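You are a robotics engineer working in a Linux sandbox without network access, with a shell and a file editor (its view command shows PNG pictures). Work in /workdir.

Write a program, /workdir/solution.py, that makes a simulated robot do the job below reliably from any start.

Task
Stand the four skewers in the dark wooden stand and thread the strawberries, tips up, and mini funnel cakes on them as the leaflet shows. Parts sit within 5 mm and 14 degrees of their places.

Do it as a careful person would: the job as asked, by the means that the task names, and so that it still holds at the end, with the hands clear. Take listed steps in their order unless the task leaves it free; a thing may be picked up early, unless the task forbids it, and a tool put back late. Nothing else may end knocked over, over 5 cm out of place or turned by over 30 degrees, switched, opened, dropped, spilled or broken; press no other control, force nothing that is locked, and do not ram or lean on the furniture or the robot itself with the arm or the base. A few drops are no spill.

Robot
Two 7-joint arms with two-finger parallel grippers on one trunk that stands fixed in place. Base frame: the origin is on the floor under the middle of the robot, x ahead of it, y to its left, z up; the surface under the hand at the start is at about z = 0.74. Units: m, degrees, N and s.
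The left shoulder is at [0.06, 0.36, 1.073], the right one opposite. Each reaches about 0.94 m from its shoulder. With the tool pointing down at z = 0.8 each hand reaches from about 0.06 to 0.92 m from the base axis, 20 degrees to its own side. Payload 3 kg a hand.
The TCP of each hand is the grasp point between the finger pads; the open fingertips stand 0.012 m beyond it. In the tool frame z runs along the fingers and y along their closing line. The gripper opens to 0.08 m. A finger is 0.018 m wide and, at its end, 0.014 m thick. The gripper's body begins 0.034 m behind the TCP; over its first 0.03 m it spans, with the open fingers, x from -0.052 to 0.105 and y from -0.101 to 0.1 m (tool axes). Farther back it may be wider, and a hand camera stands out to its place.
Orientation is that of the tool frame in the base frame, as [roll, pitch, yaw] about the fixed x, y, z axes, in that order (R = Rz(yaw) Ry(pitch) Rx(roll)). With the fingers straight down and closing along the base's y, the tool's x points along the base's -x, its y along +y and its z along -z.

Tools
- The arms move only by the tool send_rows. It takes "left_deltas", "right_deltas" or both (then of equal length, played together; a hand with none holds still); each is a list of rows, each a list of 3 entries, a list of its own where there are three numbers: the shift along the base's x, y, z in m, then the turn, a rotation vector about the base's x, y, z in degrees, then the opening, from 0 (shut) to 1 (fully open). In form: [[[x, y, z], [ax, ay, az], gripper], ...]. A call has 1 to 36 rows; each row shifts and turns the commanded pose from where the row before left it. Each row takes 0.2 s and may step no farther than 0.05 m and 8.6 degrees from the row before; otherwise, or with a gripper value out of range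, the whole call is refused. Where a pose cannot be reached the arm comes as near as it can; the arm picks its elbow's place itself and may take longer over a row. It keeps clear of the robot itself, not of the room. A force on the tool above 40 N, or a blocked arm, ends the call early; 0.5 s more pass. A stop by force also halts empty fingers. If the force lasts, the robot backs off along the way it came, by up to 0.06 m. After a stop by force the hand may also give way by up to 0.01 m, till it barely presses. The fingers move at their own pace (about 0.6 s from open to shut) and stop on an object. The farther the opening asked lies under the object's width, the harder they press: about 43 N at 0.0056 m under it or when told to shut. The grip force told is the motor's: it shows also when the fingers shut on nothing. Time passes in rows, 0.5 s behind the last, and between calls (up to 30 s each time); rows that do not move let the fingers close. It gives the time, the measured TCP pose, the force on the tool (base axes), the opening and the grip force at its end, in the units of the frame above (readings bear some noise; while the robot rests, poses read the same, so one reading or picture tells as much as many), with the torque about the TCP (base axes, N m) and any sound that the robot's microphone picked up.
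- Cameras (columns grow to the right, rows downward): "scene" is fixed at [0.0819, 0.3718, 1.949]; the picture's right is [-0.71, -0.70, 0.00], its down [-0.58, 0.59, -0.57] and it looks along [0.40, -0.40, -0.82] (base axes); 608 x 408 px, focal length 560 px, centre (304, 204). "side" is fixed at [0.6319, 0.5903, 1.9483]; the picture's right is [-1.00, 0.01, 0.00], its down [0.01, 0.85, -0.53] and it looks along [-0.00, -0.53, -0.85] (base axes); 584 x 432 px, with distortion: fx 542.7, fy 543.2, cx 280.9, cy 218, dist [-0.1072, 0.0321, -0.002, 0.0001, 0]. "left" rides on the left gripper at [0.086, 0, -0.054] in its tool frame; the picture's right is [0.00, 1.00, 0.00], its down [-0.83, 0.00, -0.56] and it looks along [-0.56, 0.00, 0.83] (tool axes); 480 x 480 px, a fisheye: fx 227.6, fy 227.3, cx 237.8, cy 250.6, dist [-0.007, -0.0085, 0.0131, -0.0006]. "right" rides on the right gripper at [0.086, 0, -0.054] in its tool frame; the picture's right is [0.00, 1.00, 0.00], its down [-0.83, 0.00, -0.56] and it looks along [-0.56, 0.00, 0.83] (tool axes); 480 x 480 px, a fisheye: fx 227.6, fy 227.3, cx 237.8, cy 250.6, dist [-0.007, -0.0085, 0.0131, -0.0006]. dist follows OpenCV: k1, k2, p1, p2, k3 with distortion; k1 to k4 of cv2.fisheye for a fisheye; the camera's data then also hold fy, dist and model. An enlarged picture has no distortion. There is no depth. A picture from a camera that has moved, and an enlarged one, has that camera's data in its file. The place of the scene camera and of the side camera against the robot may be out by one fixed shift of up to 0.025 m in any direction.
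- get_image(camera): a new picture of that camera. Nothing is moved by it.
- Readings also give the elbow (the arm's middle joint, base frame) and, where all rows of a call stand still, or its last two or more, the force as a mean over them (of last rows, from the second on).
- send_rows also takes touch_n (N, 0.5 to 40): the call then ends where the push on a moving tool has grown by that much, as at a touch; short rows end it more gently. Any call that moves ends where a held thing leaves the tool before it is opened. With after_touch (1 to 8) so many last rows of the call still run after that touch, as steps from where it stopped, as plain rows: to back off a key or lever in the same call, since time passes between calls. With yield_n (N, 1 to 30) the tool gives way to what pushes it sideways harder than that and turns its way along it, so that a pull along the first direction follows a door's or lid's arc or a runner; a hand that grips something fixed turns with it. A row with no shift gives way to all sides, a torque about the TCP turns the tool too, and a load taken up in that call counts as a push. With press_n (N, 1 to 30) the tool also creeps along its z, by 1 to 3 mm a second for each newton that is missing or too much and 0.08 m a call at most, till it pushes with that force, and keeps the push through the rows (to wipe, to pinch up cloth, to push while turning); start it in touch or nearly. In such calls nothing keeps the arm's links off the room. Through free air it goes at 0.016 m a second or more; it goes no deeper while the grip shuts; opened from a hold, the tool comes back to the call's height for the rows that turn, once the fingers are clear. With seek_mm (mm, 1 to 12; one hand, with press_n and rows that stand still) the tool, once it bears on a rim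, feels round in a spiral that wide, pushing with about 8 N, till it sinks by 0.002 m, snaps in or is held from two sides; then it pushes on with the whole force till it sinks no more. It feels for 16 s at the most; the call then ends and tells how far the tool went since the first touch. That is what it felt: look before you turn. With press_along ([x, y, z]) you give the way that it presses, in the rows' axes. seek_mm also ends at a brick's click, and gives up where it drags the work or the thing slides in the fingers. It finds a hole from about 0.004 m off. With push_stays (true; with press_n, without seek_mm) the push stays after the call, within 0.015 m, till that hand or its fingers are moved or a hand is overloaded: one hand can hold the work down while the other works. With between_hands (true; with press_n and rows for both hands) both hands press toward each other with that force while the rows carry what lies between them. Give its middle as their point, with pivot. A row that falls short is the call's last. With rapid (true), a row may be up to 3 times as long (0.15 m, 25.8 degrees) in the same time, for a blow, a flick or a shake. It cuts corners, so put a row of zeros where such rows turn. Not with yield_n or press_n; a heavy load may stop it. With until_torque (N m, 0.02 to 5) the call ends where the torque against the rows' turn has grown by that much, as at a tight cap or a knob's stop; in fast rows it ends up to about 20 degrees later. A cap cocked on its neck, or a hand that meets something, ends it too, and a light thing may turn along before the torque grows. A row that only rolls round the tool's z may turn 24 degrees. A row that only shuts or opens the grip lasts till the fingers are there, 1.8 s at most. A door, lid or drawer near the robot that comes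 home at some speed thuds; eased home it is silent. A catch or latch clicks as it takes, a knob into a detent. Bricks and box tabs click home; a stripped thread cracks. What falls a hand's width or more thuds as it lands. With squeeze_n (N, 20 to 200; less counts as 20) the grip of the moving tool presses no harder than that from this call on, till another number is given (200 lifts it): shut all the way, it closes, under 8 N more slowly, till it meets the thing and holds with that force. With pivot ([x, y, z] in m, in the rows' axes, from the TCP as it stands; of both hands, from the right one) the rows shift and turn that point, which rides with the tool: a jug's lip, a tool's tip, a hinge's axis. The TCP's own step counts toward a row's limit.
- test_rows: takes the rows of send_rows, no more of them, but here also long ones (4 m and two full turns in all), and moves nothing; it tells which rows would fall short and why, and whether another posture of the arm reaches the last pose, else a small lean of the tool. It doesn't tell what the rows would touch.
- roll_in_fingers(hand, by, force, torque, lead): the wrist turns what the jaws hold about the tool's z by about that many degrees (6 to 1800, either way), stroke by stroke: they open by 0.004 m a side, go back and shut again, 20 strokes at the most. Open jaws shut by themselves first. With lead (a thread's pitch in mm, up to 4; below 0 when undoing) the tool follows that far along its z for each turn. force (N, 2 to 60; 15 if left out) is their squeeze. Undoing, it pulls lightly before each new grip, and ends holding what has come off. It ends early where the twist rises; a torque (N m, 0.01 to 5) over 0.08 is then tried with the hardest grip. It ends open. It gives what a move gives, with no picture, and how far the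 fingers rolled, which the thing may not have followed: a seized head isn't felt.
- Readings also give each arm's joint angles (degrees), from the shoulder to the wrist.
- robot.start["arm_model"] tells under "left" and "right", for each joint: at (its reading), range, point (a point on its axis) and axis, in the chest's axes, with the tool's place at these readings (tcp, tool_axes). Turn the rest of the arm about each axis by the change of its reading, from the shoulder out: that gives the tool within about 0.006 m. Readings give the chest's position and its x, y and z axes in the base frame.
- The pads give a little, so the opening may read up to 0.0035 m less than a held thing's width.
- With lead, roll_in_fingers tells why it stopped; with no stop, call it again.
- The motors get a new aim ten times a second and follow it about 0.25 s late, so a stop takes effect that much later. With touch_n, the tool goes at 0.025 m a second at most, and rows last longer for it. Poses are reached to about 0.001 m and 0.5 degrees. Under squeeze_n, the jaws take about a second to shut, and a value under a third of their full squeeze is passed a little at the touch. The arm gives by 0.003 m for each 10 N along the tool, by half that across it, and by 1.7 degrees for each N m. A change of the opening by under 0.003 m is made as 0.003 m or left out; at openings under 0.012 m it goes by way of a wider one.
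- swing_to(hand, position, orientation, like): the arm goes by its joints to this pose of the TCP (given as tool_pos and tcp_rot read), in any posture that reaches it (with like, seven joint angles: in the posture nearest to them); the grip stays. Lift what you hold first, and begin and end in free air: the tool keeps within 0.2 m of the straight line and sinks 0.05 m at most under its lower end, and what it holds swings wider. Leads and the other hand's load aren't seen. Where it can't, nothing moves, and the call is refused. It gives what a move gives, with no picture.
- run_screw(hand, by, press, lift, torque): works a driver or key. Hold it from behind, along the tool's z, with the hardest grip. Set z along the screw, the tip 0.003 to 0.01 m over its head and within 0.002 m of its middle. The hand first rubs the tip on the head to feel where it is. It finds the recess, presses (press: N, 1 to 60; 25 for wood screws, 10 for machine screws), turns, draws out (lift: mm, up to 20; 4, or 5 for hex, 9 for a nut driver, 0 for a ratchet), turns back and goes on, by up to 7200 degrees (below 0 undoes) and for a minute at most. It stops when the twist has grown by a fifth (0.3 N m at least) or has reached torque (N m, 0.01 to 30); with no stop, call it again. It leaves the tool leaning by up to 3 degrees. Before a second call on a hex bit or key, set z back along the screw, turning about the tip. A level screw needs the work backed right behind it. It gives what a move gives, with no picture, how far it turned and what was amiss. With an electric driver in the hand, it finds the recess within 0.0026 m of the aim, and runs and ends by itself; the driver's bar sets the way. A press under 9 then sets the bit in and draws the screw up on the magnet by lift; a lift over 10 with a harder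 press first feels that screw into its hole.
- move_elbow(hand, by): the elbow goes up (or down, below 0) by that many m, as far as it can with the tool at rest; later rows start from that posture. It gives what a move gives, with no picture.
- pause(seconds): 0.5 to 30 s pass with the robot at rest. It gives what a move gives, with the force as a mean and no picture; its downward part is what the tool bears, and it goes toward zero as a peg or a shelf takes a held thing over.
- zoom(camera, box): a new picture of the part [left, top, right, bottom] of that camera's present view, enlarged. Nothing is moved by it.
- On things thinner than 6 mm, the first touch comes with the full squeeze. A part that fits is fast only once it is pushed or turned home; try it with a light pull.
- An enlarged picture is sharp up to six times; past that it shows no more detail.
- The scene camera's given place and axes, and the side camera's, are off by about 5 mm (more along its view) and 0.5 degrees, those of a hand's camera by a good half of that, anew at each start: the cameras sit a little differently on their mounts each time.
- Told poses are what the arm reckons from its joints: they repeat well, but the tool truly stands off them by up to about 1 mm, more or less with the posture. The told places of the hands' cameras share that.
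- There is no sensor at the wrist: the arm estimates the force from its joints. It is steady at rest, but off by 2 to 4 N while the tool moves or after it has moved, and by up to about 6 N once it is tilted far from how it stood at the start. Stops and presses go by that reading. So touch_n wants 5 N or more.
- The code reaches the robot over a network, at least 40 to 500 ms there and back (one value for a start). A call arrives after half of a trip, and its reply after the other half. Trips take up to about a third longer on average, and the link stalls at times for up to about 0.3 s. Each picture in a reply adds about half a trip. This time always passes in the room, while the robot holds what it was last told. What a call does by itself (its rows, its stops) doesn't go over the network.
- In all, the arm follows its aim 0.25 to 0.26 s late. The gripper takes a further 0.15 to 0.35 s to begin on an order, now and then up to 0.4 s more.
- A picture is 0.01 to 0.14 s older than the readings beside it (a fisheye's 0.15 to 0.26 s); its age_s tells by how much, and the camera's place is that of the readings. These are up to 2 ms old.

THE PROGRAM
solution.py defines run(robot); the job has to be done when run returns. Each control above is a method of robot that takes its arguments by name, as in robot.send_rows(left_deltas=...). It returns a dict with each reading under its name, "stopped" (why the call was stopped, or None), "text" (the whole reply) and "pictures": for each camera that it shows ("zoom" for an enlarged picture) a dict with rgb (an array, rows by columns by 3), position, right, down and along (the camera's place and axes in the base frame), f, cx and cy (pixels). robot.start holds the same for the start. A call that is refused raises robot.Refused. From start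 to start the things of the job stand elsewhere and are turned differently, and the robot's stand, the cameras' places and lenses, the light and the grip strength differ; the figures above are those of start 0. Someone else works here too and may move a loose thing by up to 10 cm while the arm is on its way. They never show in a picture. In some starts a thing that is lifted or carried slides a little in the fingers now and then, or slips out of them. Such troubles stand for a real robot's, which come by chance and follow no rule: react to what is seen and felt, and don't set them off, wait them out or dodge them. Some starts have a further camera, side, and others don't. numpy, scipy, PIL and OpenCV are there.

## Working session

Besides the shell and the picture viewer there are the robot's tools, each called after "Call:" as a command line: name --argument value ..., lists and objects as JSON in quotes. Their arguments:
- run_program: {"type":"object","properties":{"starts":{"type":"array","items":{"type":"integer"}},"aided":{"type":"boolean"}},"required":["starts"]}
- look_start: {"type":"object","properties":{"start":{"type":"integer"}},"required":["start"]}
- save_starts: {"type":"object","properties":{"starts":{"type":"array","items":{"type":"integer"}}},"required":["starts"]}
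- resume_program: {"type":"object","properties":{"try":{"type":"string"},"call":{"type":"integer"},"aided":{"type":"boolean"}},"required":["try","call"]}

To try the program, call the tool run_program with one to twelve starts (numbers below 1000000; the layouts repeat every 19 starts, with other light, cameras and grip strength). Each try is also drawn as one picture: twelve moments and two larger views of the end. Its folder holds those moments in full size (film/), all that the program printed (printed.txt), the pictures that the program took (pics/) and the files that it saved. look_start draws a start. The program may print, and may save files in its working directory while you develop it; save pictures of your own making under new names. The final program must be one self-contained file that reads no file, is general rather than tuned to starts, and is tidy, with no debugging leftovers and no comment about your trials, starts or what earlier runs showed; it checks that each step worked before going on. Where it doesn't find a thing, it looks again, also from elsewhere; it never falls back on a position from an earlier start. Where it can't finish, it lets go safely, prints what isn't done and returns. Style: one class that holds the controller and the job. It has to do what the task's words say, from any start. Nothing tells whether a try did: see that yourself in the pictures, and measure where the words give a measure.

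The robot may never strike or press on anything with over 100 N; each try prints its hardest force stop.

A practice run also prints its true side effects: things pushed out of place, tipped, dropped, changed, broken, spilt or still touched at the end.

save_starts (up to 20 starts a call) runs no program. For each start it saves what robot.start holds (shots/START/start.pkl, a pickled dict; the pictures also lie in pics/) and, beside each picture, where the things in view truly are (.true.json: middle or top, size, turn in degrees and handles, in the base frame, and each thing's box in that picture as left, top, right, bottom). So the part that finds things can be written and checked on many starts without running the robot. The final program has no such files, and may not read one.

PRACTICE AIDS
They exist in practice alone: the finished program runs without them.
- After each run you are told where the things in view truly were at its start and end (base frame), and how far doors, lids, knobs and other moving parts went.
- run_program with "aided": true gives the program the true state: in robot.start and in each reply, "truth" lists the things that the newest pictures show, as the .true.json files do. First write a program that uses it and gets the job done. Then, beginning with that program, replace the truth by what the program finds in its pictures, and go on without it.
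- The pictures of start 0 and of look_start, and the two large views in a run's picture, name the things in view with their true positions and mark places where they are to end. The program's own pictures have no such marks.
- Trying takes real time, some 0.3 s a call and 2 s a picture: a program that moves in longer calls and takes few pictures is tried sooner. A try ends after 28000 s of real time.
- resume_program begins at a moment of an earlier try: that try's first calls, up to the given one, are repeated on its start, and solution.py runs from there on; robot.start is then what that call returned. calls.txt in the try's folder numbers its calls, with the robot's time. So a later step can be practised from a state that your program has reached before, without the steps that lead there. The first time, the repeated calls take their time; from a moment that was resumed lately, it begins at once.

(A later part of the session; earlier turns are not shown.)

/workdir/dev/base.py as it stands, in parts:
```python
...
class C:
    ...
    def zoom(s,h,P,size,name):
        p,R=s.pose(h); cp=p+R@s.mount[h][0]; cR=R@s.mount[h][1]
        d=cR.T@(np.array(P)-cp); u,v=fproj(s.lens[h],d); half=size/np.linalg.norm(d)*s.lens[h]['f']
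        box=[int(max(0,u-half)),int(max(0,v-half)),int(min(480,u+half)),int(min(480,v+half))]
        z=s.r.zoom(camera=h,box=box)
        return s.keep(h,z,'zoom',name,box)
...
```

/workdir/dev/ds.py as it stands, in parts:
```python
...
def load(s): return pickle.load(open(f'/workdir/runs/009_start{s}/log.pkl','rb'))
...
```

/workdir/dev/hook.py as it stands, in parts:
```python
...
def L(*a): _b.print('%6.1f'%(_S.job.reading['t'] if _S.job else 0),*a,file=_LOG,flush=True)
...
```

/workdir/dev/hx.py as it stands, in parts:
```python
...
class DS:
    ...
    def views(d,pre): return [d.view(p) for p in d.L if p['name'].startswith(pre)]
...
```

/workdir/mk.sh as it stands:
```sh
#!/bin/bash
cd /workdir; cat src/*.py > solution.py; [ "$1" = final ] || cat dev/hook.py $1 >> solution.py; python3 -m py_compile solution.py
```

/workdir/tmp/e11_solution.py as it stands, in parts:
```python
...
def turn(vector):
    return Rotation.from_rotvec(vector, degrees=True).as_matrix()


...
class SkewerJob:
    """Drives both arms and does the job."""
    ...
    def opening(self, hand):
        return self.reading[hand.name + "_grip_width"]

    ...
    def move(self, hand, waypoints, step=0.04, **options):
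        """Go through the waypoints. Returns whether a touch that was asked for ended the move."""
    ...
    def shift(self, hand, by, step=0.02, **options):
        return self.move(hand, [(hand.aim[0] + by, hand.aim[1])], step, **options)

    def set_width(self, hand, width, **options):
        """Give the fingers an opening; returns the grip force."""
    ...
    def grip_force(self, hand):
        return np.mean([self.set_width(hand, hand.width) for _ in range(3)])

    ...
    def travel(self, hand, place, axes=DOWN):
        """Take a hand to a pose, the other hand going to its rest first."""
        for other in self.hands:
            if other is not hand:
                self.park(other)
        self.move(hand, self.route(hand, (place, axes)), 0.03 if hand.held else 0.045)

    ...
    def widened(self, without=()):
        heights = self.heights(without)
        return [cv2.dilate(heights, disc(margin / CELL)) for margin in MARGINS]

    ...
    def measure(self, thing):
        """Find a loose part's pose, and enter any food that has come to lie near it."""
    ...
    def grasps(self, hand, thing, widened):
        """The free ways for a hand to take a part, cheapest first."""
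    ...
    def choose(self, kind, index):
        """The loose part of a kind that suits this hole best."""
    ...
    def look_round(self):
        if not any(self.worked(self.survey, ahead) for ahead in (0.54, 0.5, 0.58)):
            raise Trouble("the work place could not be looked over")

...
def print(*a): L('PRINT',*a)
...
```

Call:
resume_program --try "runs/023_start41" --call 560

```text
start 41: the program ran to its end; ended at 751 s after 1 calls; force stops 0; side effects: skewer berry broken; picture: runs/025_start41/film.png
truly, at the start (base frame, m): bamboo skewer middle [0.55, 0.075, 0.818], turned -90.0 degrees; cored strawberry middle [0.592, 0.445, 0.756], turned -7.0 degrees; mini funnel cake middle [0.472, -0.238, 0.748], turned 162.0 degrees; cored strawberry middle [0.558, 0.166, 0.769], turned -137.0 degrees; bamboo skewer middle [0.55, 0.005, 0.818], turned -90.0 degrees; mini funnel cake middle [0.573, -0.35, 0.76], turned -94.0 degrees; cored strawberry middle [0.582, 0.29, 0.769], turned 159.0 degrees; mini funnel cake middle [0.592, -0.487, 0.748], turned -79.0 degrees; bamboo skewer middle [0.55, -0.065, 0.818], turned -90.0 degrees; mini funnel cake middle [0.608, -0.246, 0.76], turned 80.0 degrees; cored strawberry middle [0.733, 0.371, 0.769], turned 167.0 degrees; mini funnel cake middle [0.78, -0.38, 0.76], turned 33.0 degrees; bamboo skewer middle [0.55, -0.135, 0.818], turned -90.0 degrees; cored strawberry middle [0.652, 0.308, 0.769], turned 33.0 degrees; mini funnel cake middle [0.78, -0.273, 0.76], turned -48.0 degrees; cored strawberry middle [0.659, 0.38, 0.769], turned 17.0 degrees
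truly, at the end (base frame, m): bamboo skewer middle [0.55, 0.075, 0.818], turned -90.0 degrees; cored strawberry middle [0.794, 0.335, 0.769], turned 175.0 degrees; mini funnel cake middle [0.472, -0.238, 0.748], turned 162.0 degrees; cored strawberry middle [0.519, 0.227, 0.768], turned 118.0 degrees; bamboo skewer middle [0.55, 0.005, 0.818], turned -90.0 degrees; mini funnel cake middle [0.573, -0.35, 0.76], turned -94.0 degrees; cored strawberry middle [0.54, 0.329, 0.769], turned 177.0 degrees; mini funnel cake middle [0.592, -0.487, 0.748], turned -79.0 degrees; bamboo skewer middle [0.55, -0.065, 0.818], turned -90.0 degrees; mini funnel cake middle [0.608, -0.246, 0.76], turned 80.0 degrees; cored strawberry middle [0.733, 0.371, 0.769], turned 167.0 degrees; mini funnel cake middle [0.78, -0.38, 0.76], turned 33.0 degrees; bamboo skewer middle [0.55, -0.135, 0.818], turned -90.0 degrees; cored strawberry middle [0.697, 0.239, 0.768], turned -12.0 degrees; mini funnel cake middle [0.78, -0.273, 0.76], turned -48.0 degrees; cored strawberry middle [0.659, 0.38, 0.769], turned 17.0 degrees
```

Call:
resume_program --try "runs/023_start41" --call 470

```text
start 41: the program ran to its end; ended at 624 s after 1 calls; force stops 0; side effects: none; picture: runs/026_start41/film.png
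truly, at the start (base frame, m): bamboo skewer middle [0.55, 0.075, 0.818], turned -90.0 degrees; cored strawberry middle [0.592, 0.445, 0.756], turned -7.0 degrees; mini funnel cake middle [0.472, -0.238, 0.748], turned 162.0 degrees; cored strawberry middle [0.558, 0.166, 0.769], turned -137.0 degrees; bamboo skewer middle [0.55, 0.005, 0.818], turned -90.0 degrees; mini funnel cake middle [0.573, -0.35, 0.76], turned -94.0 degrees; cored strawberry middle [0.582, 0.29, 0.769], turned 159.0 degrees; mini funnel cake middle [0.592, -0.487, 0.748], turned -79.0 degrees; bamboo skewer middle [0.55, -0.065, 0.818], turned -90.0 degrees; mini funnel cake middle [0.608, -0.246, 0.76], turned 80.0 degrees; cored strawberry middle [0.733, 0.371, 0.769], turned 167.0 degrees; mini funnel cake middle [0.78, -0.38, 0.76], turned 33.0 degrees; bamboo skewer middle [0.55, -0.135, 0.818], turned -90.0 degrees; cored strawberry middle [0.652, 0.308, 0.769], turned 33.0 degrees; mini funnel cake middle [0.78, -0.273, 0.76], turned -48.0 degrees; cored strawberry middle [0.659, 0.38, 0.769], turned 17.0 degrees
truly, at the end (base frame, m): bamboo skewer middle [0.55, 0.075, 0.818], turned -90.0 degrees; cored strawberry middle [0.626, 0.292, 0.768], turned -63.0 degrees; mini funnel cake middle [0.472, -0.238, 0.748], turned 162.0 degrees; cored strawberry middle [0.52, 0.241, 0.769], turned -100.0 degrees; bamboo skewer middle [0.55, 0.005, 0.818], turned -90.0 degrees; mini funnel cake middle [0.573, -0.35, 0.76], turned -94.0 degrees; cored strawberry middle [0.54, 0.329, 0.769], turned 177.0 degrees; mini funnel cake middle [0.592, -0.487, 0.748], turned -79.0 degrees; bamboo skewer middle [0.55, -0.065, 0.818], turned -90.0 degrees; mini funnel cake middle [0.608, -0.246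, 0.76], turned 80.0 degrees; cored strawberry middle [0.733, 0.371, 0.769], turned 167.0 degrees; mini funnel cake middle [0.78, -0.38, 0.76], turned 33.0 degrees; bamboo skewer middle [0.55, -0.135, 0.818], turned -90.0 degrees; cored strawberry middle [0.697, 0.239, 0.768], turned -12.0 degrees; mini funnel cake middle [0.78, -0.273, 0.76], turned -48.0 degrees; cored strawberry middle [0.659, 0.38, 0.769], turned 17.0 degrees
```

Call:
resume_program --try "runs/023_start41" --call 492

```text
start 41: the program ran to its end; ended at 647 s after 1 calls; force stops 0; side effects: skewer berry is still touched; picture: runs/027_start41/film.png
truly, at the start (base frame, m): bamboo skewer middle [0.55, 0.075, 0.818], turned -90.0 degrees; cored strawberry middle [0.592, 0.445, 0.756], turned -7.0 degrees; mini funnel cake middle [0.472, -0.238, 0.748], turned 162.0 degrees; cored strawberry middle [0.558, 0.166, 0.769], turned -137.0 degrees; bamboo skewer middle [0.55, 0.005, 0.818], turned -90.0 degrees; mini funnel cake middle [0.573, -0.35, 0.76], turned -94.0 degrees; cored strawberry middle [0.582, 0.29, 0.769], turned 159.0 degrees; mini funnel cake middle [0.592, -0.487, 0.748], turned -79.0 degrees; bamboo skewer middle [0.55, -0.065, 0.818], turned -90.0 degrees; mini funnel cake middle [0.608, -0.246, 0.76], turned 80.0 degrees; cored strawberry middle [0.733, 0.371, 0.769], turned 167.0 degrees; mini funnel cake middle [0.78, -0.38, 0.76], turned 33.0 degrees; bamboo skewer middle [0.55, -0.135, 0.818], turned -90.0 degrees; cored strawberry middle [0.652, 0.308, 0.769], turned 33.0 degrees; mini funnel cake middle [0.78, -0.273, 0.76], turned -48.0 degrees; cored strawberry middle [0.659, 0.38, 0.769], turned 17.0 degrees
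truly, at the end (base frame, m): bamboo skewer middle [0.55, 0.075, 0.818], turned -90.0 degrees; cored strawberry middle [0.626, 0.292, 0.768], turned -63.0 degrees; mini funnel cake middle [0.472, -0.238, 0.748], turned 162.0 degrees; cored strawberry middle [0.52, 0.241, 0.799], turned -100.0 degrees; bamboo skewer middle [0.55, 0.005, 0.818], turned -90.0 degrees; mini funnel cake middle [0.573, -0.35, 0.76], turned -94.0 degrees; cored strawberry middle [0.54, 0.329, 0.769], turned 177.0 degrees; mini funnel cake middle [0.592, -0.487, 0.748], turned -79.0 degrees; bamboo skewer middle [0.55, -0.065, 0.818], turned -90.0 degrees; mini funnel cake middle [0.608, -0.246, 0.76], turned 80.0 degrees; cored strawberry middle [0.733, 0.371, 0.769], turned 167.0 degrees; mini funnel cake middle [0.78, -0.38, 0.76], turned 33.0 degrees; bamboo skewer middle [0.55, -0.135, 0.818], turned -90.0 degrees; cored strawberry middle [0.697, 0.239, 0.768], turned -12.0 degrees; mini funnel cake middle [0.78, -0.273, 0.76], turned -48.0 degrees; cored strawberry middle [0.659, 0.38, 0.769], turned 17.0 degrees
```

```bash
cd /workdir; awk '$1>=478 && $1<=546' runs/023_start41/calls.txt | sed 's/ s send_rows//' | tr '\n' ';'; echo; awk '$1>=629 && $1<=730' runs/023_start41/log.txt | sed 's/  */ /g' | cut -c1-170 | grep -v survey
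```

```text
478 629.7;479 629.9 s zoom;480 630.0 s zoom;481 634.4;482 634.5 s zoom;483 635.5;484 638.2;485 640.0;486 641.2;487 642.2;488 643.1;489 644.1;490 644.1 s zoom;491 645.7;492 645.8 s zoom;493 650.8;494 653.8;495 654.7;496 655.6;497 657.0;498 658.0;499 665.1;500 671.0 s swing_to;501 672.6;502 672.6 s zoom;503 674.4;504 674.6 s zoom;505 676.5;506 676.6 s zoom;507 678.0;508 681.3;509 684.0;510 684.1 s zoom;511 685.9;512 685.9 s zoom;513 687.7;514 687.8 s zoom;515 691.8;516 691.9 s zoom;517 692.1 s zoom;518 693.7;519 693.8 s zoom;520 693.9 s zoom;521 695.4;522 695.5 s zoom;523 695.6 s zoom;524 700.2;525 700.2 s zoom;526 701.2;527 704.2;528 706.0;529 707.3;530 708.2;531 709.2;532 710.1;533 711.1;534 712.5;535 713.5;536 714.4;537 715.4;538 715.4 s zoom;539 717.0;540 717.1 s zoom;541 722.5;542 724.9;543 726.2;544 727.1;545 728.5;546 734.1;
 629.7 fit [166, 168, 170] berry[518.9 240.9 752. ] ax[ 2.5 -0.4 57.2] g1.030 m0.75 moved [ 0. 0. -0.1] err[-0.3 -0.2 0. ] tilt 0
 629.7 fit [166, 168, 170] berry[519.6 240.9 752. ] ax[ 0. -0. 57.3] g1.039 m0.73 moved [-0. 0.1 0. ] err[-0.4 -0.1 0. ] tilt 0
 629.7 pick 
 634.4 fit [172] berry[519.6 241. 752. ] ax[-0. 0. 57.3] g1.040 m0.69 moved [0. 0.1 0. ] err[-0.4 0. 0. ] tilt 0
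 638.2 grip (array([519.8, 241.7, 769.8]), [-0.9, 0.1, 1.0])
 644.1 grip 5 42.5/41.7:0.1 37.7/38.0:0.7 0.7 0.4 0.7
 644.1 held 173 berry[ 5.6 -0. 16.9] ax[-20. 0. -53.7] g1.039 m0.96 first 0.96 d [-0.2 -0. 0. ] gf 0.7 w 0.038 err[-0.1 0. 0.3] tilt 0
 645.7 held 174 berry[ 5.5 -0. 17.4] ax[-20.9 0.1 -53.3] g1.039 m0.86 first 0.86 d [-0.3 -0. 0.6] gf 0.3 w 0.038 err[ 0.4 -0.6 -0.4] tilt 0
 645.7 set_down 
 653.8 let_go 
 687.7 measure berry[624. 288. 752.] ax[ 0. 0. 57.3] g1.000 m0.74
 695.4 fit [181, 183, 185] berry[610.8 283.1 773.4] ax[ 48.6 25.6 -16.3] g1.041 m0.85 moved [ 0.2 -0. -0.5] err[-0.8 -1.3 0.6] tilt 105
 695.4 plan left (-75, 8) [631.4 294. 774.6] yaw 28 lean [-14.7 27.9] c5.9 -> spot tilt 35 [792. 327.4 785.7] yaw -90 lean [-40. 0.] c6.6 j [-28. 12. 25. 128. -7. 42. 2.]
 695.4 pick 
 700.2 fit [187] berry[610.9 283.4 773.4] ax[ 48.6 25.6 -16.3] g1.042 m0.93 moved [ 0.1 0.2 -0. ] err[-0.7 -1. 0.6] tilt 105
 704.2 grip (array([631.6, 294.2, 775.4]), [1.8, 1.3, 2.6])
 715.4 grip 10 42.5/42.0:0.0 38.0/38.0:0.1 0.0 0.1 0.2 41.0/41.0:0.0 37.0/37.3:0.9 1.2 0.7 0.9
 715.4 held 188 berry[18.7 0. 13.3] ax[-55.3 -0. -15. ] g1.043 m0.94 first 0.94 d [-0.8 0. -0.1] gf 0.9 w 0.0373 err[-0.1 -1. 0.1] tilt 105
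 717.0 held 189 berry[18.8 0. 13.1] ax[-55.3 -0.1 -14.9] g1.043 m0.94 first 0.94 d [ 0.1 -0. -0.2] gf 0.8 w 0.0373 err[ 0.1 -0.6 -0.2] tilt 106
 717.0 set_down 
 724.9 let_go 
 728.5 EXP step 105 l (-75, 8) 35
 728.5 measure berry[792.3 333.2 763.9] ax[ -0.2 -33. 46.8] g1.043 m0.00
```

Call:
resume_program --try "runs/023_start41" --call 540

```text
start 41: the program ran to its end; ended at 716 s after 1 calls; force stops 0; side effects: skewer berry broken; skewer berry is still touched; picture: runs/028_start41/film.png
truly, at the start (base frame, m): bamboo skewer middle [0.55, 0.075, 0.818], turned -90.0 degrees; cored strawberry middle [0.592, 0.445, 0.756], turned -7.0 degrees; mini funnel cake middle [0.472, -0.238, 0.748], turned 162.0 degrees; cored strawberry middle [0.558, 0.166, 0.769], turned -137.0 degrees; bamboo skewer middle [0.55, 0.005, 0.818], turned -90.0 degrees; mini funnel cake middle [0.573, -0.35, 0.76], turned -94.0 degrees; cored strawberry middle [0.582, 0.29, 0.769], turned 159.0 degrees; mini funnel cake middle [0.592, -0.487, 0.748], turned -79.0 degrees; bamboo skewer middle [0.55, -0.065, 0.818], turned -90.0 degrees; mini funnel cake middle [0.608, -0.246, 0.76], turned 80.0 degrees; cored strawberry middle [0.733, 0.371, 0.769], turned 167.0 degrees; mini funnel cake middle [0.78, -0.38, 0.76], turned 33.0 degrees; bamboo skewer middle [0.55, -0.135, 0.818], turned -90.0 degrees; cored strawberry middle [0.652, 0.308, 0.769], turned 33.0 degrees; mini funnel cake middle [0.78, -0.273, 0.76], turned -48.0 degrees; cored strawberry middle [0.659, 0.38, 0.769], turned 17.0 degrees
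truly, at the end (base frame, m): bamboo skewer middle [0.55, 0.075, 0.818], turned -90.0 degrees; cored strawberry middle [0.625, 0.292, 0.798], turned -63.0 degrees; mini funnel cake middle [0.472, -0.238, 0.748], turned 162.0 degrees; cored strawberry middle [0.519, 0.227, 0.768], turned 118.0 degrees; bamboo skewer middle [0.55, 0.005, 0.818], turned -90.0 degrees; mini funnel cake middle [0.573, -0.35, 0.76], turned -94.0 degrees; cored strawberry middle [0.54, 0.329, 0.769], turned 177.0 degrees; mini funnel cake middle [0.592, -0.487, 0.748], turned -79.0 degrees; bamboo skewer middle [0.55, -0.065, 0.818], turned -90.0 degrees; mini funnel cake middle [0.608, -0.246, 0.76], turned 80.0 degrees; cored strawberry middle [0.733, 0.371, 0.769], turned 167.0 degrees; mini funnel cake middle [0.78, -0.38, 0.76], turned 33.0 degrees; bamboo skewer middle [0.55, -0.135, 0.818], turned -90.0 degrees; cored strawberry middle [0.697, 0.239, 0.768], turned -12.0 degrees; mini funnel cake middle [0.78, -0.273, 0.76], turned -48.0 degrees; cored strawberry middle [0.659, 0.38, 0.769], turned 17.0 degrees
```

Call:
resume_program --try "runs/023_start41" --call 498

```text
start 41: the program ran to its end; ended at 659 s after 1 calls; force stops 0; side effects: skewer berry broken; picture: runs/029_start41/film.png
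truly, at the start (base frame, m): bamboo skewer middle [0.55, 0.075, 0.818], turned -90.0 degrees; cored strawberry middle [0.592, 0.445, 0.756], turned -7.0 degrees; mini funnel cake middle [0.472, -0.238, 0.748], turned 162.0 degrees; cored strawberry middle [0.558, 0.166, 0.769], turned -137.0 degrees; bamboo skewer middle [0.55, 0.005, 0.818], turned -90.0 degrees; mini funnel cake middle [0.573, -0.35, 0.76], turned -94.0 degrees; cored strawberry middle [0.582, 0.29, 0.769], turned 159.0 degrees; mini funnel cake middle [0.592, -0.487, 0.748], turned -79.0 degrees; bamboo skewer middle [0.55, -0.065, 0.818], turned -90.0 degrees; mini funnel cake middle [0.608, -0.246, 0.76], turned 80.0 degrees; cored strawberry middle [0.733, 0.371, 0.769], turned 167.0 degrees; mini funnel cake middle [0.78, -0.38, 0.76], turned 33.0 degrees; bamboo skewer middle [0.55, -0.135, 0.818], turned -90.0 degrees; cored strawberry middle [0.652, 0.308, 0.769], turned 33.0 degrees; mini funnel cake middle [0.78, -0.273, 0.76], turned -48.0 degrees; cored strawberry middle [0.659, 0.38, 0.769], turned 17.0 degrees
truly, at the end (base frame, m): bamboo skewer middle [0.55, 0.075, 0.818], turned -90.0 degrees; cored strawberry middle [0.626, 0.292, 0.768], turned -63.0 degrees; mini funnel cake middle [0.472, -0.238, 0.748], turned 162.0 degrees; cored strawberry middle [0.519, 0.227, 0.768], turned 118.0 degrees; bamboo skewer middle [0.55, 0.005, 0.818], turned -90.0 degrees; mini funnel cake middle [0.573, -0.35, 0.76], turned -94.0 degrees; cored strawberry middle [0.54, 0.329, 0.769], turned 177.0 degrees; mini funnel cake middle [0.592, -0.487, 0.748], turned -79.0 degrees; bamboo skewer middle [0.55, -0.065, 0.818], turned -90.0 degrees; mini funnel cake middle [0.608, -0.246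, 0.76], turned 80.0 degrees; cored strawberry middle [0.733, 0.371, 0.769], turned 167.0 degrees; mini funnel cake middle [0.78, -0.38, 0.76], turned 33.0 degrees; bamboo skewer middle [0.55, -0.135, 0.818], turned -90.0 degrees; cored strawberry middle [0.697, 0.239, 0.768], turned -12.0 degrees; mini funnel cake middle [0.78, -0.273, 0.76], turned -48.0 degrees; cored strawberry middle [0.659, 0.38, 0.769], turned 17.0 degrees
```

```bash
cd /workdir; cat > solution.py <<'E'
def run(robot):
    s=robot.start
    print({k:s[k] for k in s if k.startswith('left_') and 'joint' not in k and 'elbow' not in k}, s['stopped'])
    r=robot.zoom(camera='left',box=[140,230,340,430])
    s=robot.pause(seconds=0.5)
    print(s['left_grip_force'],s['left_grip_width'])
E
```

```text
(no output)
```

Call:
resume_program --try "runs/023_start41" --call 494

```text
start 41: the program ran to its end; ended at 655 s after 2 calls; force stops 0; side effects: skewer berry broken; picture: runs/030_start41/film.png
truly, at the start (base frame, m): bamboo skewer middle [0.55, 0.075, 0.818], turned -90.0 degrees; cored strawberry middle [0.592, 0.445, 0.756], turned -7.0 degrees; mini funnel cake middle [0.472, -0.238, 0.748], turned 162.0 degrees; cored strawberry middle [0.558, 0.166, 0.769], turned -137.0 degrees; bamboo skewer middle [0.55, 0.005, 0.818], turned -90.0 degrees; mini funnel cake middle [0.573, -0.35, 0.76], turned -94.0 degrees; cored strawberry middle [0.582, 0.29, 0.769], turned 159.0 degrees; mini funnel cake middle [0.592, -0.487, 0.748], turned -79.0 degrees; bamboo skewer middle [0.55, -0.065, 0.818], turned -90.0 degrees; mini funnel cake middle [0.608, -0.246, 0.76], turned 80.0 degrees; cored strawberry middle [0.733, 0.371, 0.769], turned 167.0 degrees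; mini funnel cake middle [0.78, -0.38, 0.76], turned 33.0 degrees; bamboo skewer middle [0.55, -0.135, 0.818], turned -90.0 degrees; cored strawberry middle [0.652, 0.308, 0.769], turned 33.0 degrees; mini funnel cake middle [0.78, -0.273, 0.76], turned -48.0 degrees; cored strawberry middle [0.659, 0.38, 0.769], turned 17.0 degrees
truly, at the end (base frame, m): bamboo skewer middle [0.55, 0.075, 0.818], turned -90.0 degrees; cored strawberry middle [0.626, 0.292, 0.768], turned -63.0 degrees; mini funnel cake middle [0.472, -0.238, 0.748], turned 162.0 degrees; cored strawberry middle [0.519, 0.227, 0.768], turned 118.0 degrees; bamboo skewer middle [0.55, 0.005, 0.818], turned -90.0 degrees; mini funnel cake middle [0.573, -0.35, 0.76], turned -94.0 degrees; cored strawberry middle [0.54, 0.329, 0.769], turned 177.0 degrees; mini funnel cake middle [0.592, -0.487, 0.748], turned -79.0 degrees; bamboo skewer middle [0.55, -0.065, 0.818], turned -90.0 degrees; mini funnel cake middle [0.608, -0.246, 0.76], turned 80.0 degrees; cored strawberry middle [0.733, 0.371, 0.769], turned 167.0 degrees; mini funnel cake middle [0.78, -0.38, 0.76], turned 33.0 degrees; bamboo skewer middle [0.55, -0.135, 0.818], turned -90.0 degrees; cored strawberry middle [0.697, 0.239, 0.768], turned -12.0 degrees; mini funnel cake middle [0.78, -0.273, 0.76], turned -48.0 degrees; cored strawberry middle [0.659, 0.38, 0.769], turned 17.0 degrees
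{'left_tool_pos': [0.5279, 0.2335, 0.777], 'left_tcp_rot': [179.9, -44.8, 30.2], 'left_force': [0.4, -0.3, 0.6], 'left_ft_torque': [0.0, -0.03, 0.19], 'left_grip_width': 0.0321, 'left_grip_force': 14.3} None
0.1 0.0375
```

```bash
cd /workdir
cat > dev/e12.py <<'E'

def _exp(s):
    s.look_round()
    h=s.hands[0]
    def w(x,**k):
        s.set_width(h,x*MM,**k); f=s.set_width(h,x*MM); return s.opening(h)*1000,f
    for kind in ('berry','cake'):
        th=s.choose(kind,1); s.measure(th)
        g=[g for g in s.grasps(h,th,s.widened([th])) if g.key==(0,0)][0]
        h.width=OPEN_WIDTH[kind]; s.travel(h,g.place+0.04*UP,g.axes); s.shift(h,-0.04*UP,0.01)
        for n in range(5):
            m,_=w(FEEL[kind][0]*1000+4,squeeze_n=20)
            for k in range(9):
                a=m-4; m,f=w(a); f=s.grip_force(h)
                if f>0.35: break
                m,_=w(m+3)
            W=a; out=f"{kind} W {W:.1f} m {m:.1f} f {f:.1f}"
            if n==0:
                m2,f2=w(W+1.4); out+=f" ask+1.4: {m2:.1f}/{f2:.1f}"
            for d in (1,2,3):
                for mode in 'BA':
                    m,_=w(W+5.2)
                    if mode=='A': a=W-d; m,_=w(a+5) if abs(a+5-m)>2.9 else (m,0); m0=m; m,f=w(a)
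                    else: m0,_=w(W-d+3) if m-(W-d+3)>2.9 else (w(W+9),w(W+5),w(W-d+3))[2]; a=m0-2.0; m,f=w(a)
                    out+=f" | {mode}{d} from {m0:.1f} ask {a:.1f} got {m:.1f} {f:.1f}N"
            L('EXP',out)
            w(OPEN_WIDTH[kind]*1000); s.move(h,[(h.aim[0],turn([0,0,-7])@h.aim[1])])
        s.shift(h,0.1*UP)
SkewerJob.run=_exp
E
./mk.sh dev/e12.py
```

```text
(no output)
```

Call:
run_program --starts '[46]' --aided true

```text
start 46: the program ran to its end; ended at 1445 s after 1017 calls; force stops 0; side effects: none; picture: runs/031_start46/film.png
truly, at the start (base frame, m): bamboo skewer middle [0.55, -0.125, 0.818], turned -90.0 degrees; cored strawberry middle [0.604, 0.079, 0.769], turned 176.0 degrees; mini funnel cake middle [0.507, -0.441, 0.76], turned -32.0 degrees; cored strawberry middle [0.457, -0.011, 0.756], turned -100.0 degrees; bamboo skewer middle [0.55, -0.195, 0.818], turned -90.0 degrees; mini funnel cake middle [0.556, -0.516, 0.76], turned -90.0 degrees; cored strawberry middle [0.601, 0.181, 0.769], turned 134.0 degrees; mini funnel cake middle [0.582, -0.675, 0.755], turned 55.0 degrees; bamboo skewer middle [0.55, -0.265, 0.818], turned -90.0 degrees; mini funnel cake middle [0.684, -0.512, 0.76], turned 126.0 degrees; cored strawberry middle [0.629, 0.024, 0.769], turned 170.0 degrees; mini funnel cake middle [0.788, -0.54, 0.76], turned 31.0 degrees; bamboo skewer middle [0.55, -0.335, 0.818], turned -90.0 degrees; cored strawberry middle [0.79, 0.029, 0.769], turned -150.0 degrees; mini funnel cake middle [0.724, -0.622, 0.76], turned 162.0 degrees; cored strawberry middle [0.69, 0.087, 0.769], turned 50.0 degrees
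truly, at the end (base frame, m): bamboo skewer middle [0.569, -0.135, 0.818], turned -90.0 degrees; cored strawberry middle [0.609, 0.075, 0.769], turned 177.0 degrees; mini funnel cake middle [0.464, -0.526, 0.748], turned 36.0 degrees; cored strawberry middle [0.457, -0.011, 0.756], turned -100.0 degrees; bamboo skewer middle [0.571, -0.205, 0.818], turned -92.0 degrees; mini funnel cake middle [0.571, -0.521, 0.76], turned -90.0 degrees; cored strawberry middle [0.604, 0.177, 0.769], turned 136.0 degrees; mini funnel cake middle [0.606, -0.695, 0.748], turned 31.0 degrees; bamboo skewer middle [0.574, -0.274, 0.818], turned -96.0 degrees; mini funnel cake middle [0.698, -0.514, 0.76], turned 127.0 degrees; cored strawberry middle [0.547, 0.003, 0.769], turned 171.0 degrees; mini funnel cake middle [0.804, -0.54, 0.76], turned 32.0 degrees; bamboo skewer middle [0.576, -0.346, 0.818], turned -96.0 degrees; cored strawberry middle [0.796, 0.029, 0.769], turned -149.0 degrees; mini funnel cake middle [0.74, -0.623, 0.76], turned 164.0 degrees; cored strawberry middle [0.695, 0.084, 0.769], turned 51.0 degrees
```

```bash
cd /workdir; grep -h "EXP\|CRASH\|Error\|  ! " runs/031*/log.txt | cut -c8-330
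```

```text
EXP berry W 29.8 m 33.1 f 0.0 ask+1.4: 33.1/0.0 | B1 from 31.9 ask 29.9 got 28.9 0.0N | A1 from 35.0 ask 28.8 got 28.9 0.1N | B2 from 31.2 ask 29.2 got 31.2 0.1N | A2 from 35.0 ask 27.8 got 28.1 0.0N | B3 from 30.0 ask 28.0 got 27.0 0.0N | A3 from 31.9 ask 26.8 got 27.0 0.0N
EXP berry W 29.8 m 33.1 f 0.1 | B1 from 31.9 ask 29.9 got 28.9 0.2N | A1 from 35.0 ask 28.8 got 28.9 0.1N | B2 from 31.2 ask 29.2 got 31.2 0.0N | A2 from 35.0 ask 27.8 got 28.1 0.0N | B3 from 30.0 ask 28.0 got 27.0 0.1N | A3 from 31.9 ask 26.8 got 27.0 0.1N
EXP berry W 29.8 m 33.1 f 0.0 | B1 from 31.9 ask 29.9 got 28.9 0.1N | A1 from 35.0 ask 28.8 got 28.9 0.1N | B2 from 31.2 ask 29.2 got 31.2 0.1N | A2 from 35.0 ask 27.8 got 28.1 0.1N | B3 from 30.0 ask 28.0 got 27.0 0.2N | A3 from 31.9 ask 26.8 got 27.0 0.0N
EXP berry W 29.8 m 33.1 f 0.1 | B1 from 31.9 ask 29.9 got 28.9 0.0N | A1 from 35.0 ask 28.8 got 28.9 0.1N | B2 from 31.2 ask 29.2 got 31.2 0.0N | A2 from 35.0 ask 27.8 got 28.1 0.0N | B3 from 30.0 ask 28.0 got 27.0 0.1N | A3 from 31.9 ask 26.8 got 27.0 0.0N
EXP berry W 29.8 m 33.1 f 0.0 | B1 from 31.9 ask 29.9 got 28.9 0.0N | A1 from 35.0 ask 28.8 got 28.9 0.0N | B2 from 31.2 ask 29.2 got 31.2 0.0N | A2 from 35.0 ask 27.8 got 28.1 0.0N | B3 from 30.0 ask 28.0 got 27.0 0.0N | A3 from 31.9 ask 26.8 got 27.0 0.1N
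   ! send_rows stopped in row 2 (right hand): the held thing left the tool; the commanded pose is now the measured one []
   ! send_rows stopped in row 2 (right hand): the held thing left the tool; the commanded pose is now the measured one []
EXP cake W 50.0 m 50.2 f 0.5 ask+1.4: 50.2/0.8 | B1 from 52.4 ask 50.4 got 50.2 1.8N | A1 from 55.1 ask 49.0 got 50.2 2.4N | B2 from 51.3 ask 49.3 got 49.8 0.6N | A2 from 54.7 ask 48.0 got 49.4 3.0N | B3 from 50.2 ask 48.2 got 49.8 3.8N | A3 from 54.7 ask 47.0 got 48.6 3.5N
EXP cake W 46.2 m 49.0 f 0.0 | B1 from 48.3 ask 46.3 got 48.3 0.1N | A1 from 50.9 ask 45.2 got 45.2 0.1N | B2 from 47.1 ask 45.1 got 44.1 0.1N | A2 from 50.9 ask 44.2 got 44.1 0.0N | B3 from 46.0 ask 44.0 got 42.9 0.0N | A3 from 50.9 ask 43.2 got 42.9 0.1N
EXP cake W 45.0 m 48.3 f 0.1 | B1 from 47.1 ask 45.1 got 44.1 0.0N | A1 from 50.2 ask 44.0 got 44.1 0.0N | B2 from 46.0 ask 44.0 got 42.9 0.0N | A2 from 50.2 ask 43.0 got 42.9 0.0N | B3 from 45.2 ask 43.2 got 42.2 0.0N | A3 from 47.1 ask 42.0 got 42.2 0.1N
EXP cake W 45.0 m 48.3 f 0.1 | B1 from 47.1 ask 45.1 got 44.1 0.1N | A1 from 50.2 ask 44.0 got 44.1 0.0N | B2 from 46.0 ask 44.0 got 42.9 0.0N | A2 from 50.2 ask 43.0 got 42.9 0.1N | B3 from 45.2 ask 43.2 got 42.2 0.0N | A3 from 47.1 ask 42.0 got 42.2 0.0N
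EXP cake W 45.0 m 48.3 f 0.1 | B1 from 47.1 ask 45.1 got 44.1 0.1N | A1 from 50.2 ask 44.0 got 44.1 0.0N | B2 from 46.0 ask 44.0 got 42.9 0.0N | A2 from 50.2 ask 43.0 got 42.9 0.1N | B3 from 45.2 ask 43.2 got 42.2 0.0N | A3 from 47.1 ask 42.0 got 42.2 0.0N
```

View /workdir/runs/031_start46/film.png

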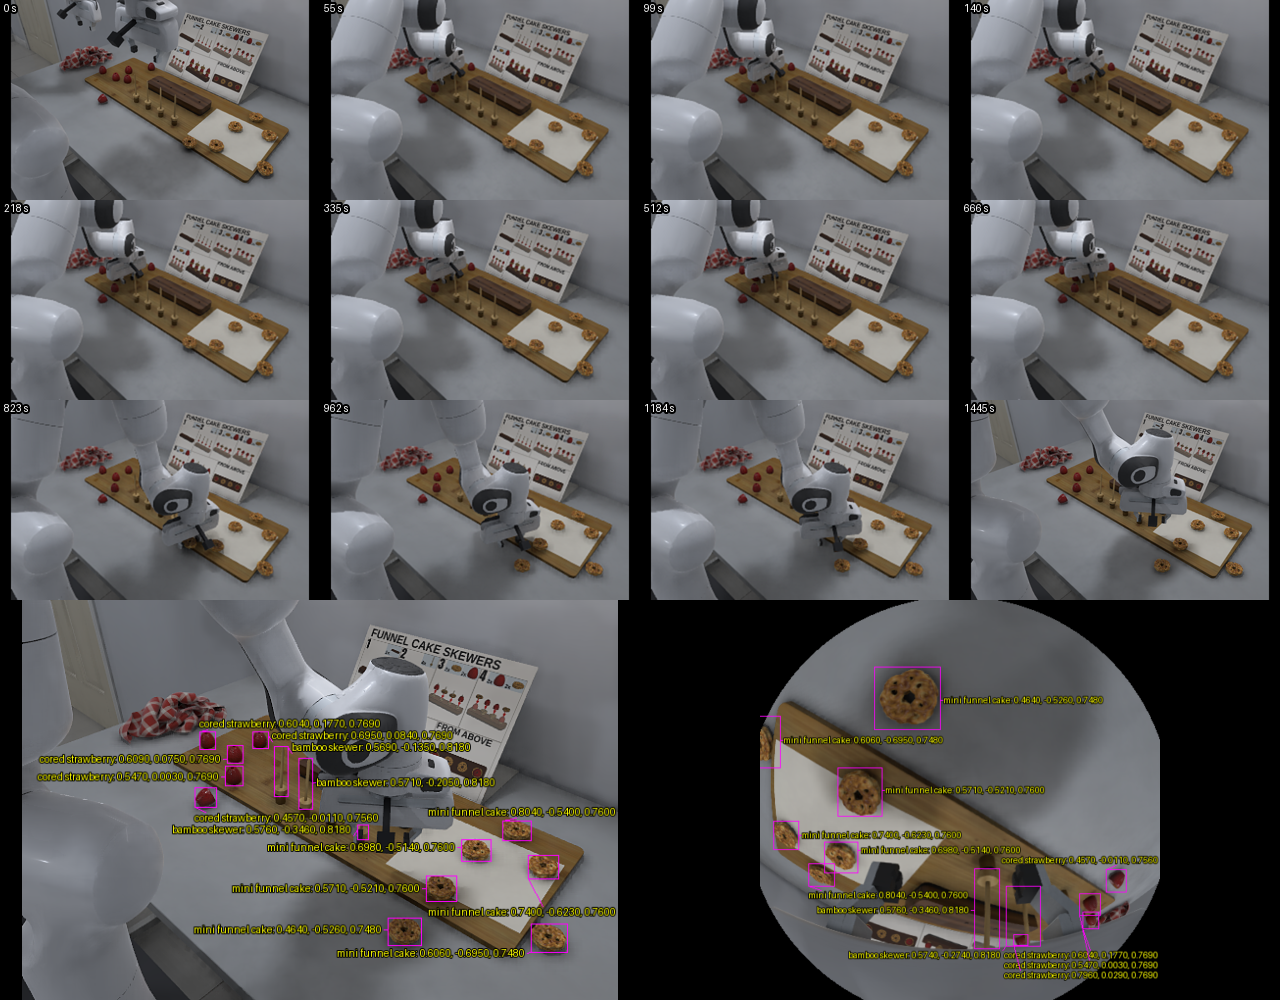

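```bash
cd /workdir; sed 's/  */ /g' runs/031*/log.txt | cut -c1-200 | grep -v EXP; python3 - <<'E'
import pickle
K=pickle.load(open('runs/031_start46/views.pkl','rb'))
for k in (K[0],K[18],K[23],K[24],K[-1]): print(k['id'],[(x['name'][-5:],x['centre']) for x in k['truth'] if 'skew' in x['name']][:2])
E
```

```text
 0.0 survey 
 29.4 survey b604,80:0.93 b630,26:0.87 b690,88:0.82 b602,182:0.78 b792,30:0.72 b458,-10:0.39 c506,-440:0.76 c684,-512:0.72 c554,-516:0.70 c726,-626:0.66 c780,-542:0.58 c578,-672:0.55 s548,-264:0.92 s5
 29.4 measure berry[630. 26. 752.] ax[ 0. 0. 57.3] g1.000 m0.87
 41.0 fit [19, 21, 23] berry[629.1 24.3 753.1] ax[ 0.2 1.5 57.3] g1.004 m0.77 moved [ 0. -0.1 -0.2] err[0.2 0.8 1.1] tilt 0
 41.0 fit [19, 21, 23] berry[629.6 24.8 752. ] ax[ 0. 0. 57.3] g1.010 m0.72 moved [ 0.4 -0. 0. ] err[0.6 0.8 0. ] tilt 0
 765.2 measure cake[ 506. -440. 752.] ax[ 0. 0. 57.3] g1.000 m0.76
 774.9 fit [25, 27, 29] cake[ 505.6 -440.2 751.9] ax[ 1.8 -2.1 57.2] g1.000 m0.72 moved [-0. -0. -0.1] err[-1.2 0.5 -0.2] tilt 0
 774.9 fit [25, 27, 29] cake[ 505.8 -440.5 752. ] ax[ 0. -0. 57.3] g0.998 m0.71 moved [ 0. -0. 0.] err[-1.2 0.5 0. ] tilt 0
 854.9 ! send_rows stopped in row 2 (right hand): the held thing left the tool; the commanded pose is now the measured one []
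 870.2 ! send_rows stopped in row 2 (right hand): the held thing left the tool; the commanded pose is now the measured one []
1444.4 end real 988.9625587463379
1 [('kewer', [0.55, -0.125, 0.818]), ('kewer', [0.55, -0.195, 0.818])]
19 [('kewer', [0.55, -0.125, 0.818]), ('kewer', [0.55, -0.195, 0.818])]
24 [('kewer', [0.55, -0.125, 0.818]), ('kewer', [0.55, -0.195, 0.818])]
25 [('kewer', [0.55, -0.125, 0.818]), ('kewer', [0.55, -0.195, 0.818])]
30 [('kewer', [0.55, -0.125, 0.818]), ('kewer', [0.55, -0.195, 0.818])]
```

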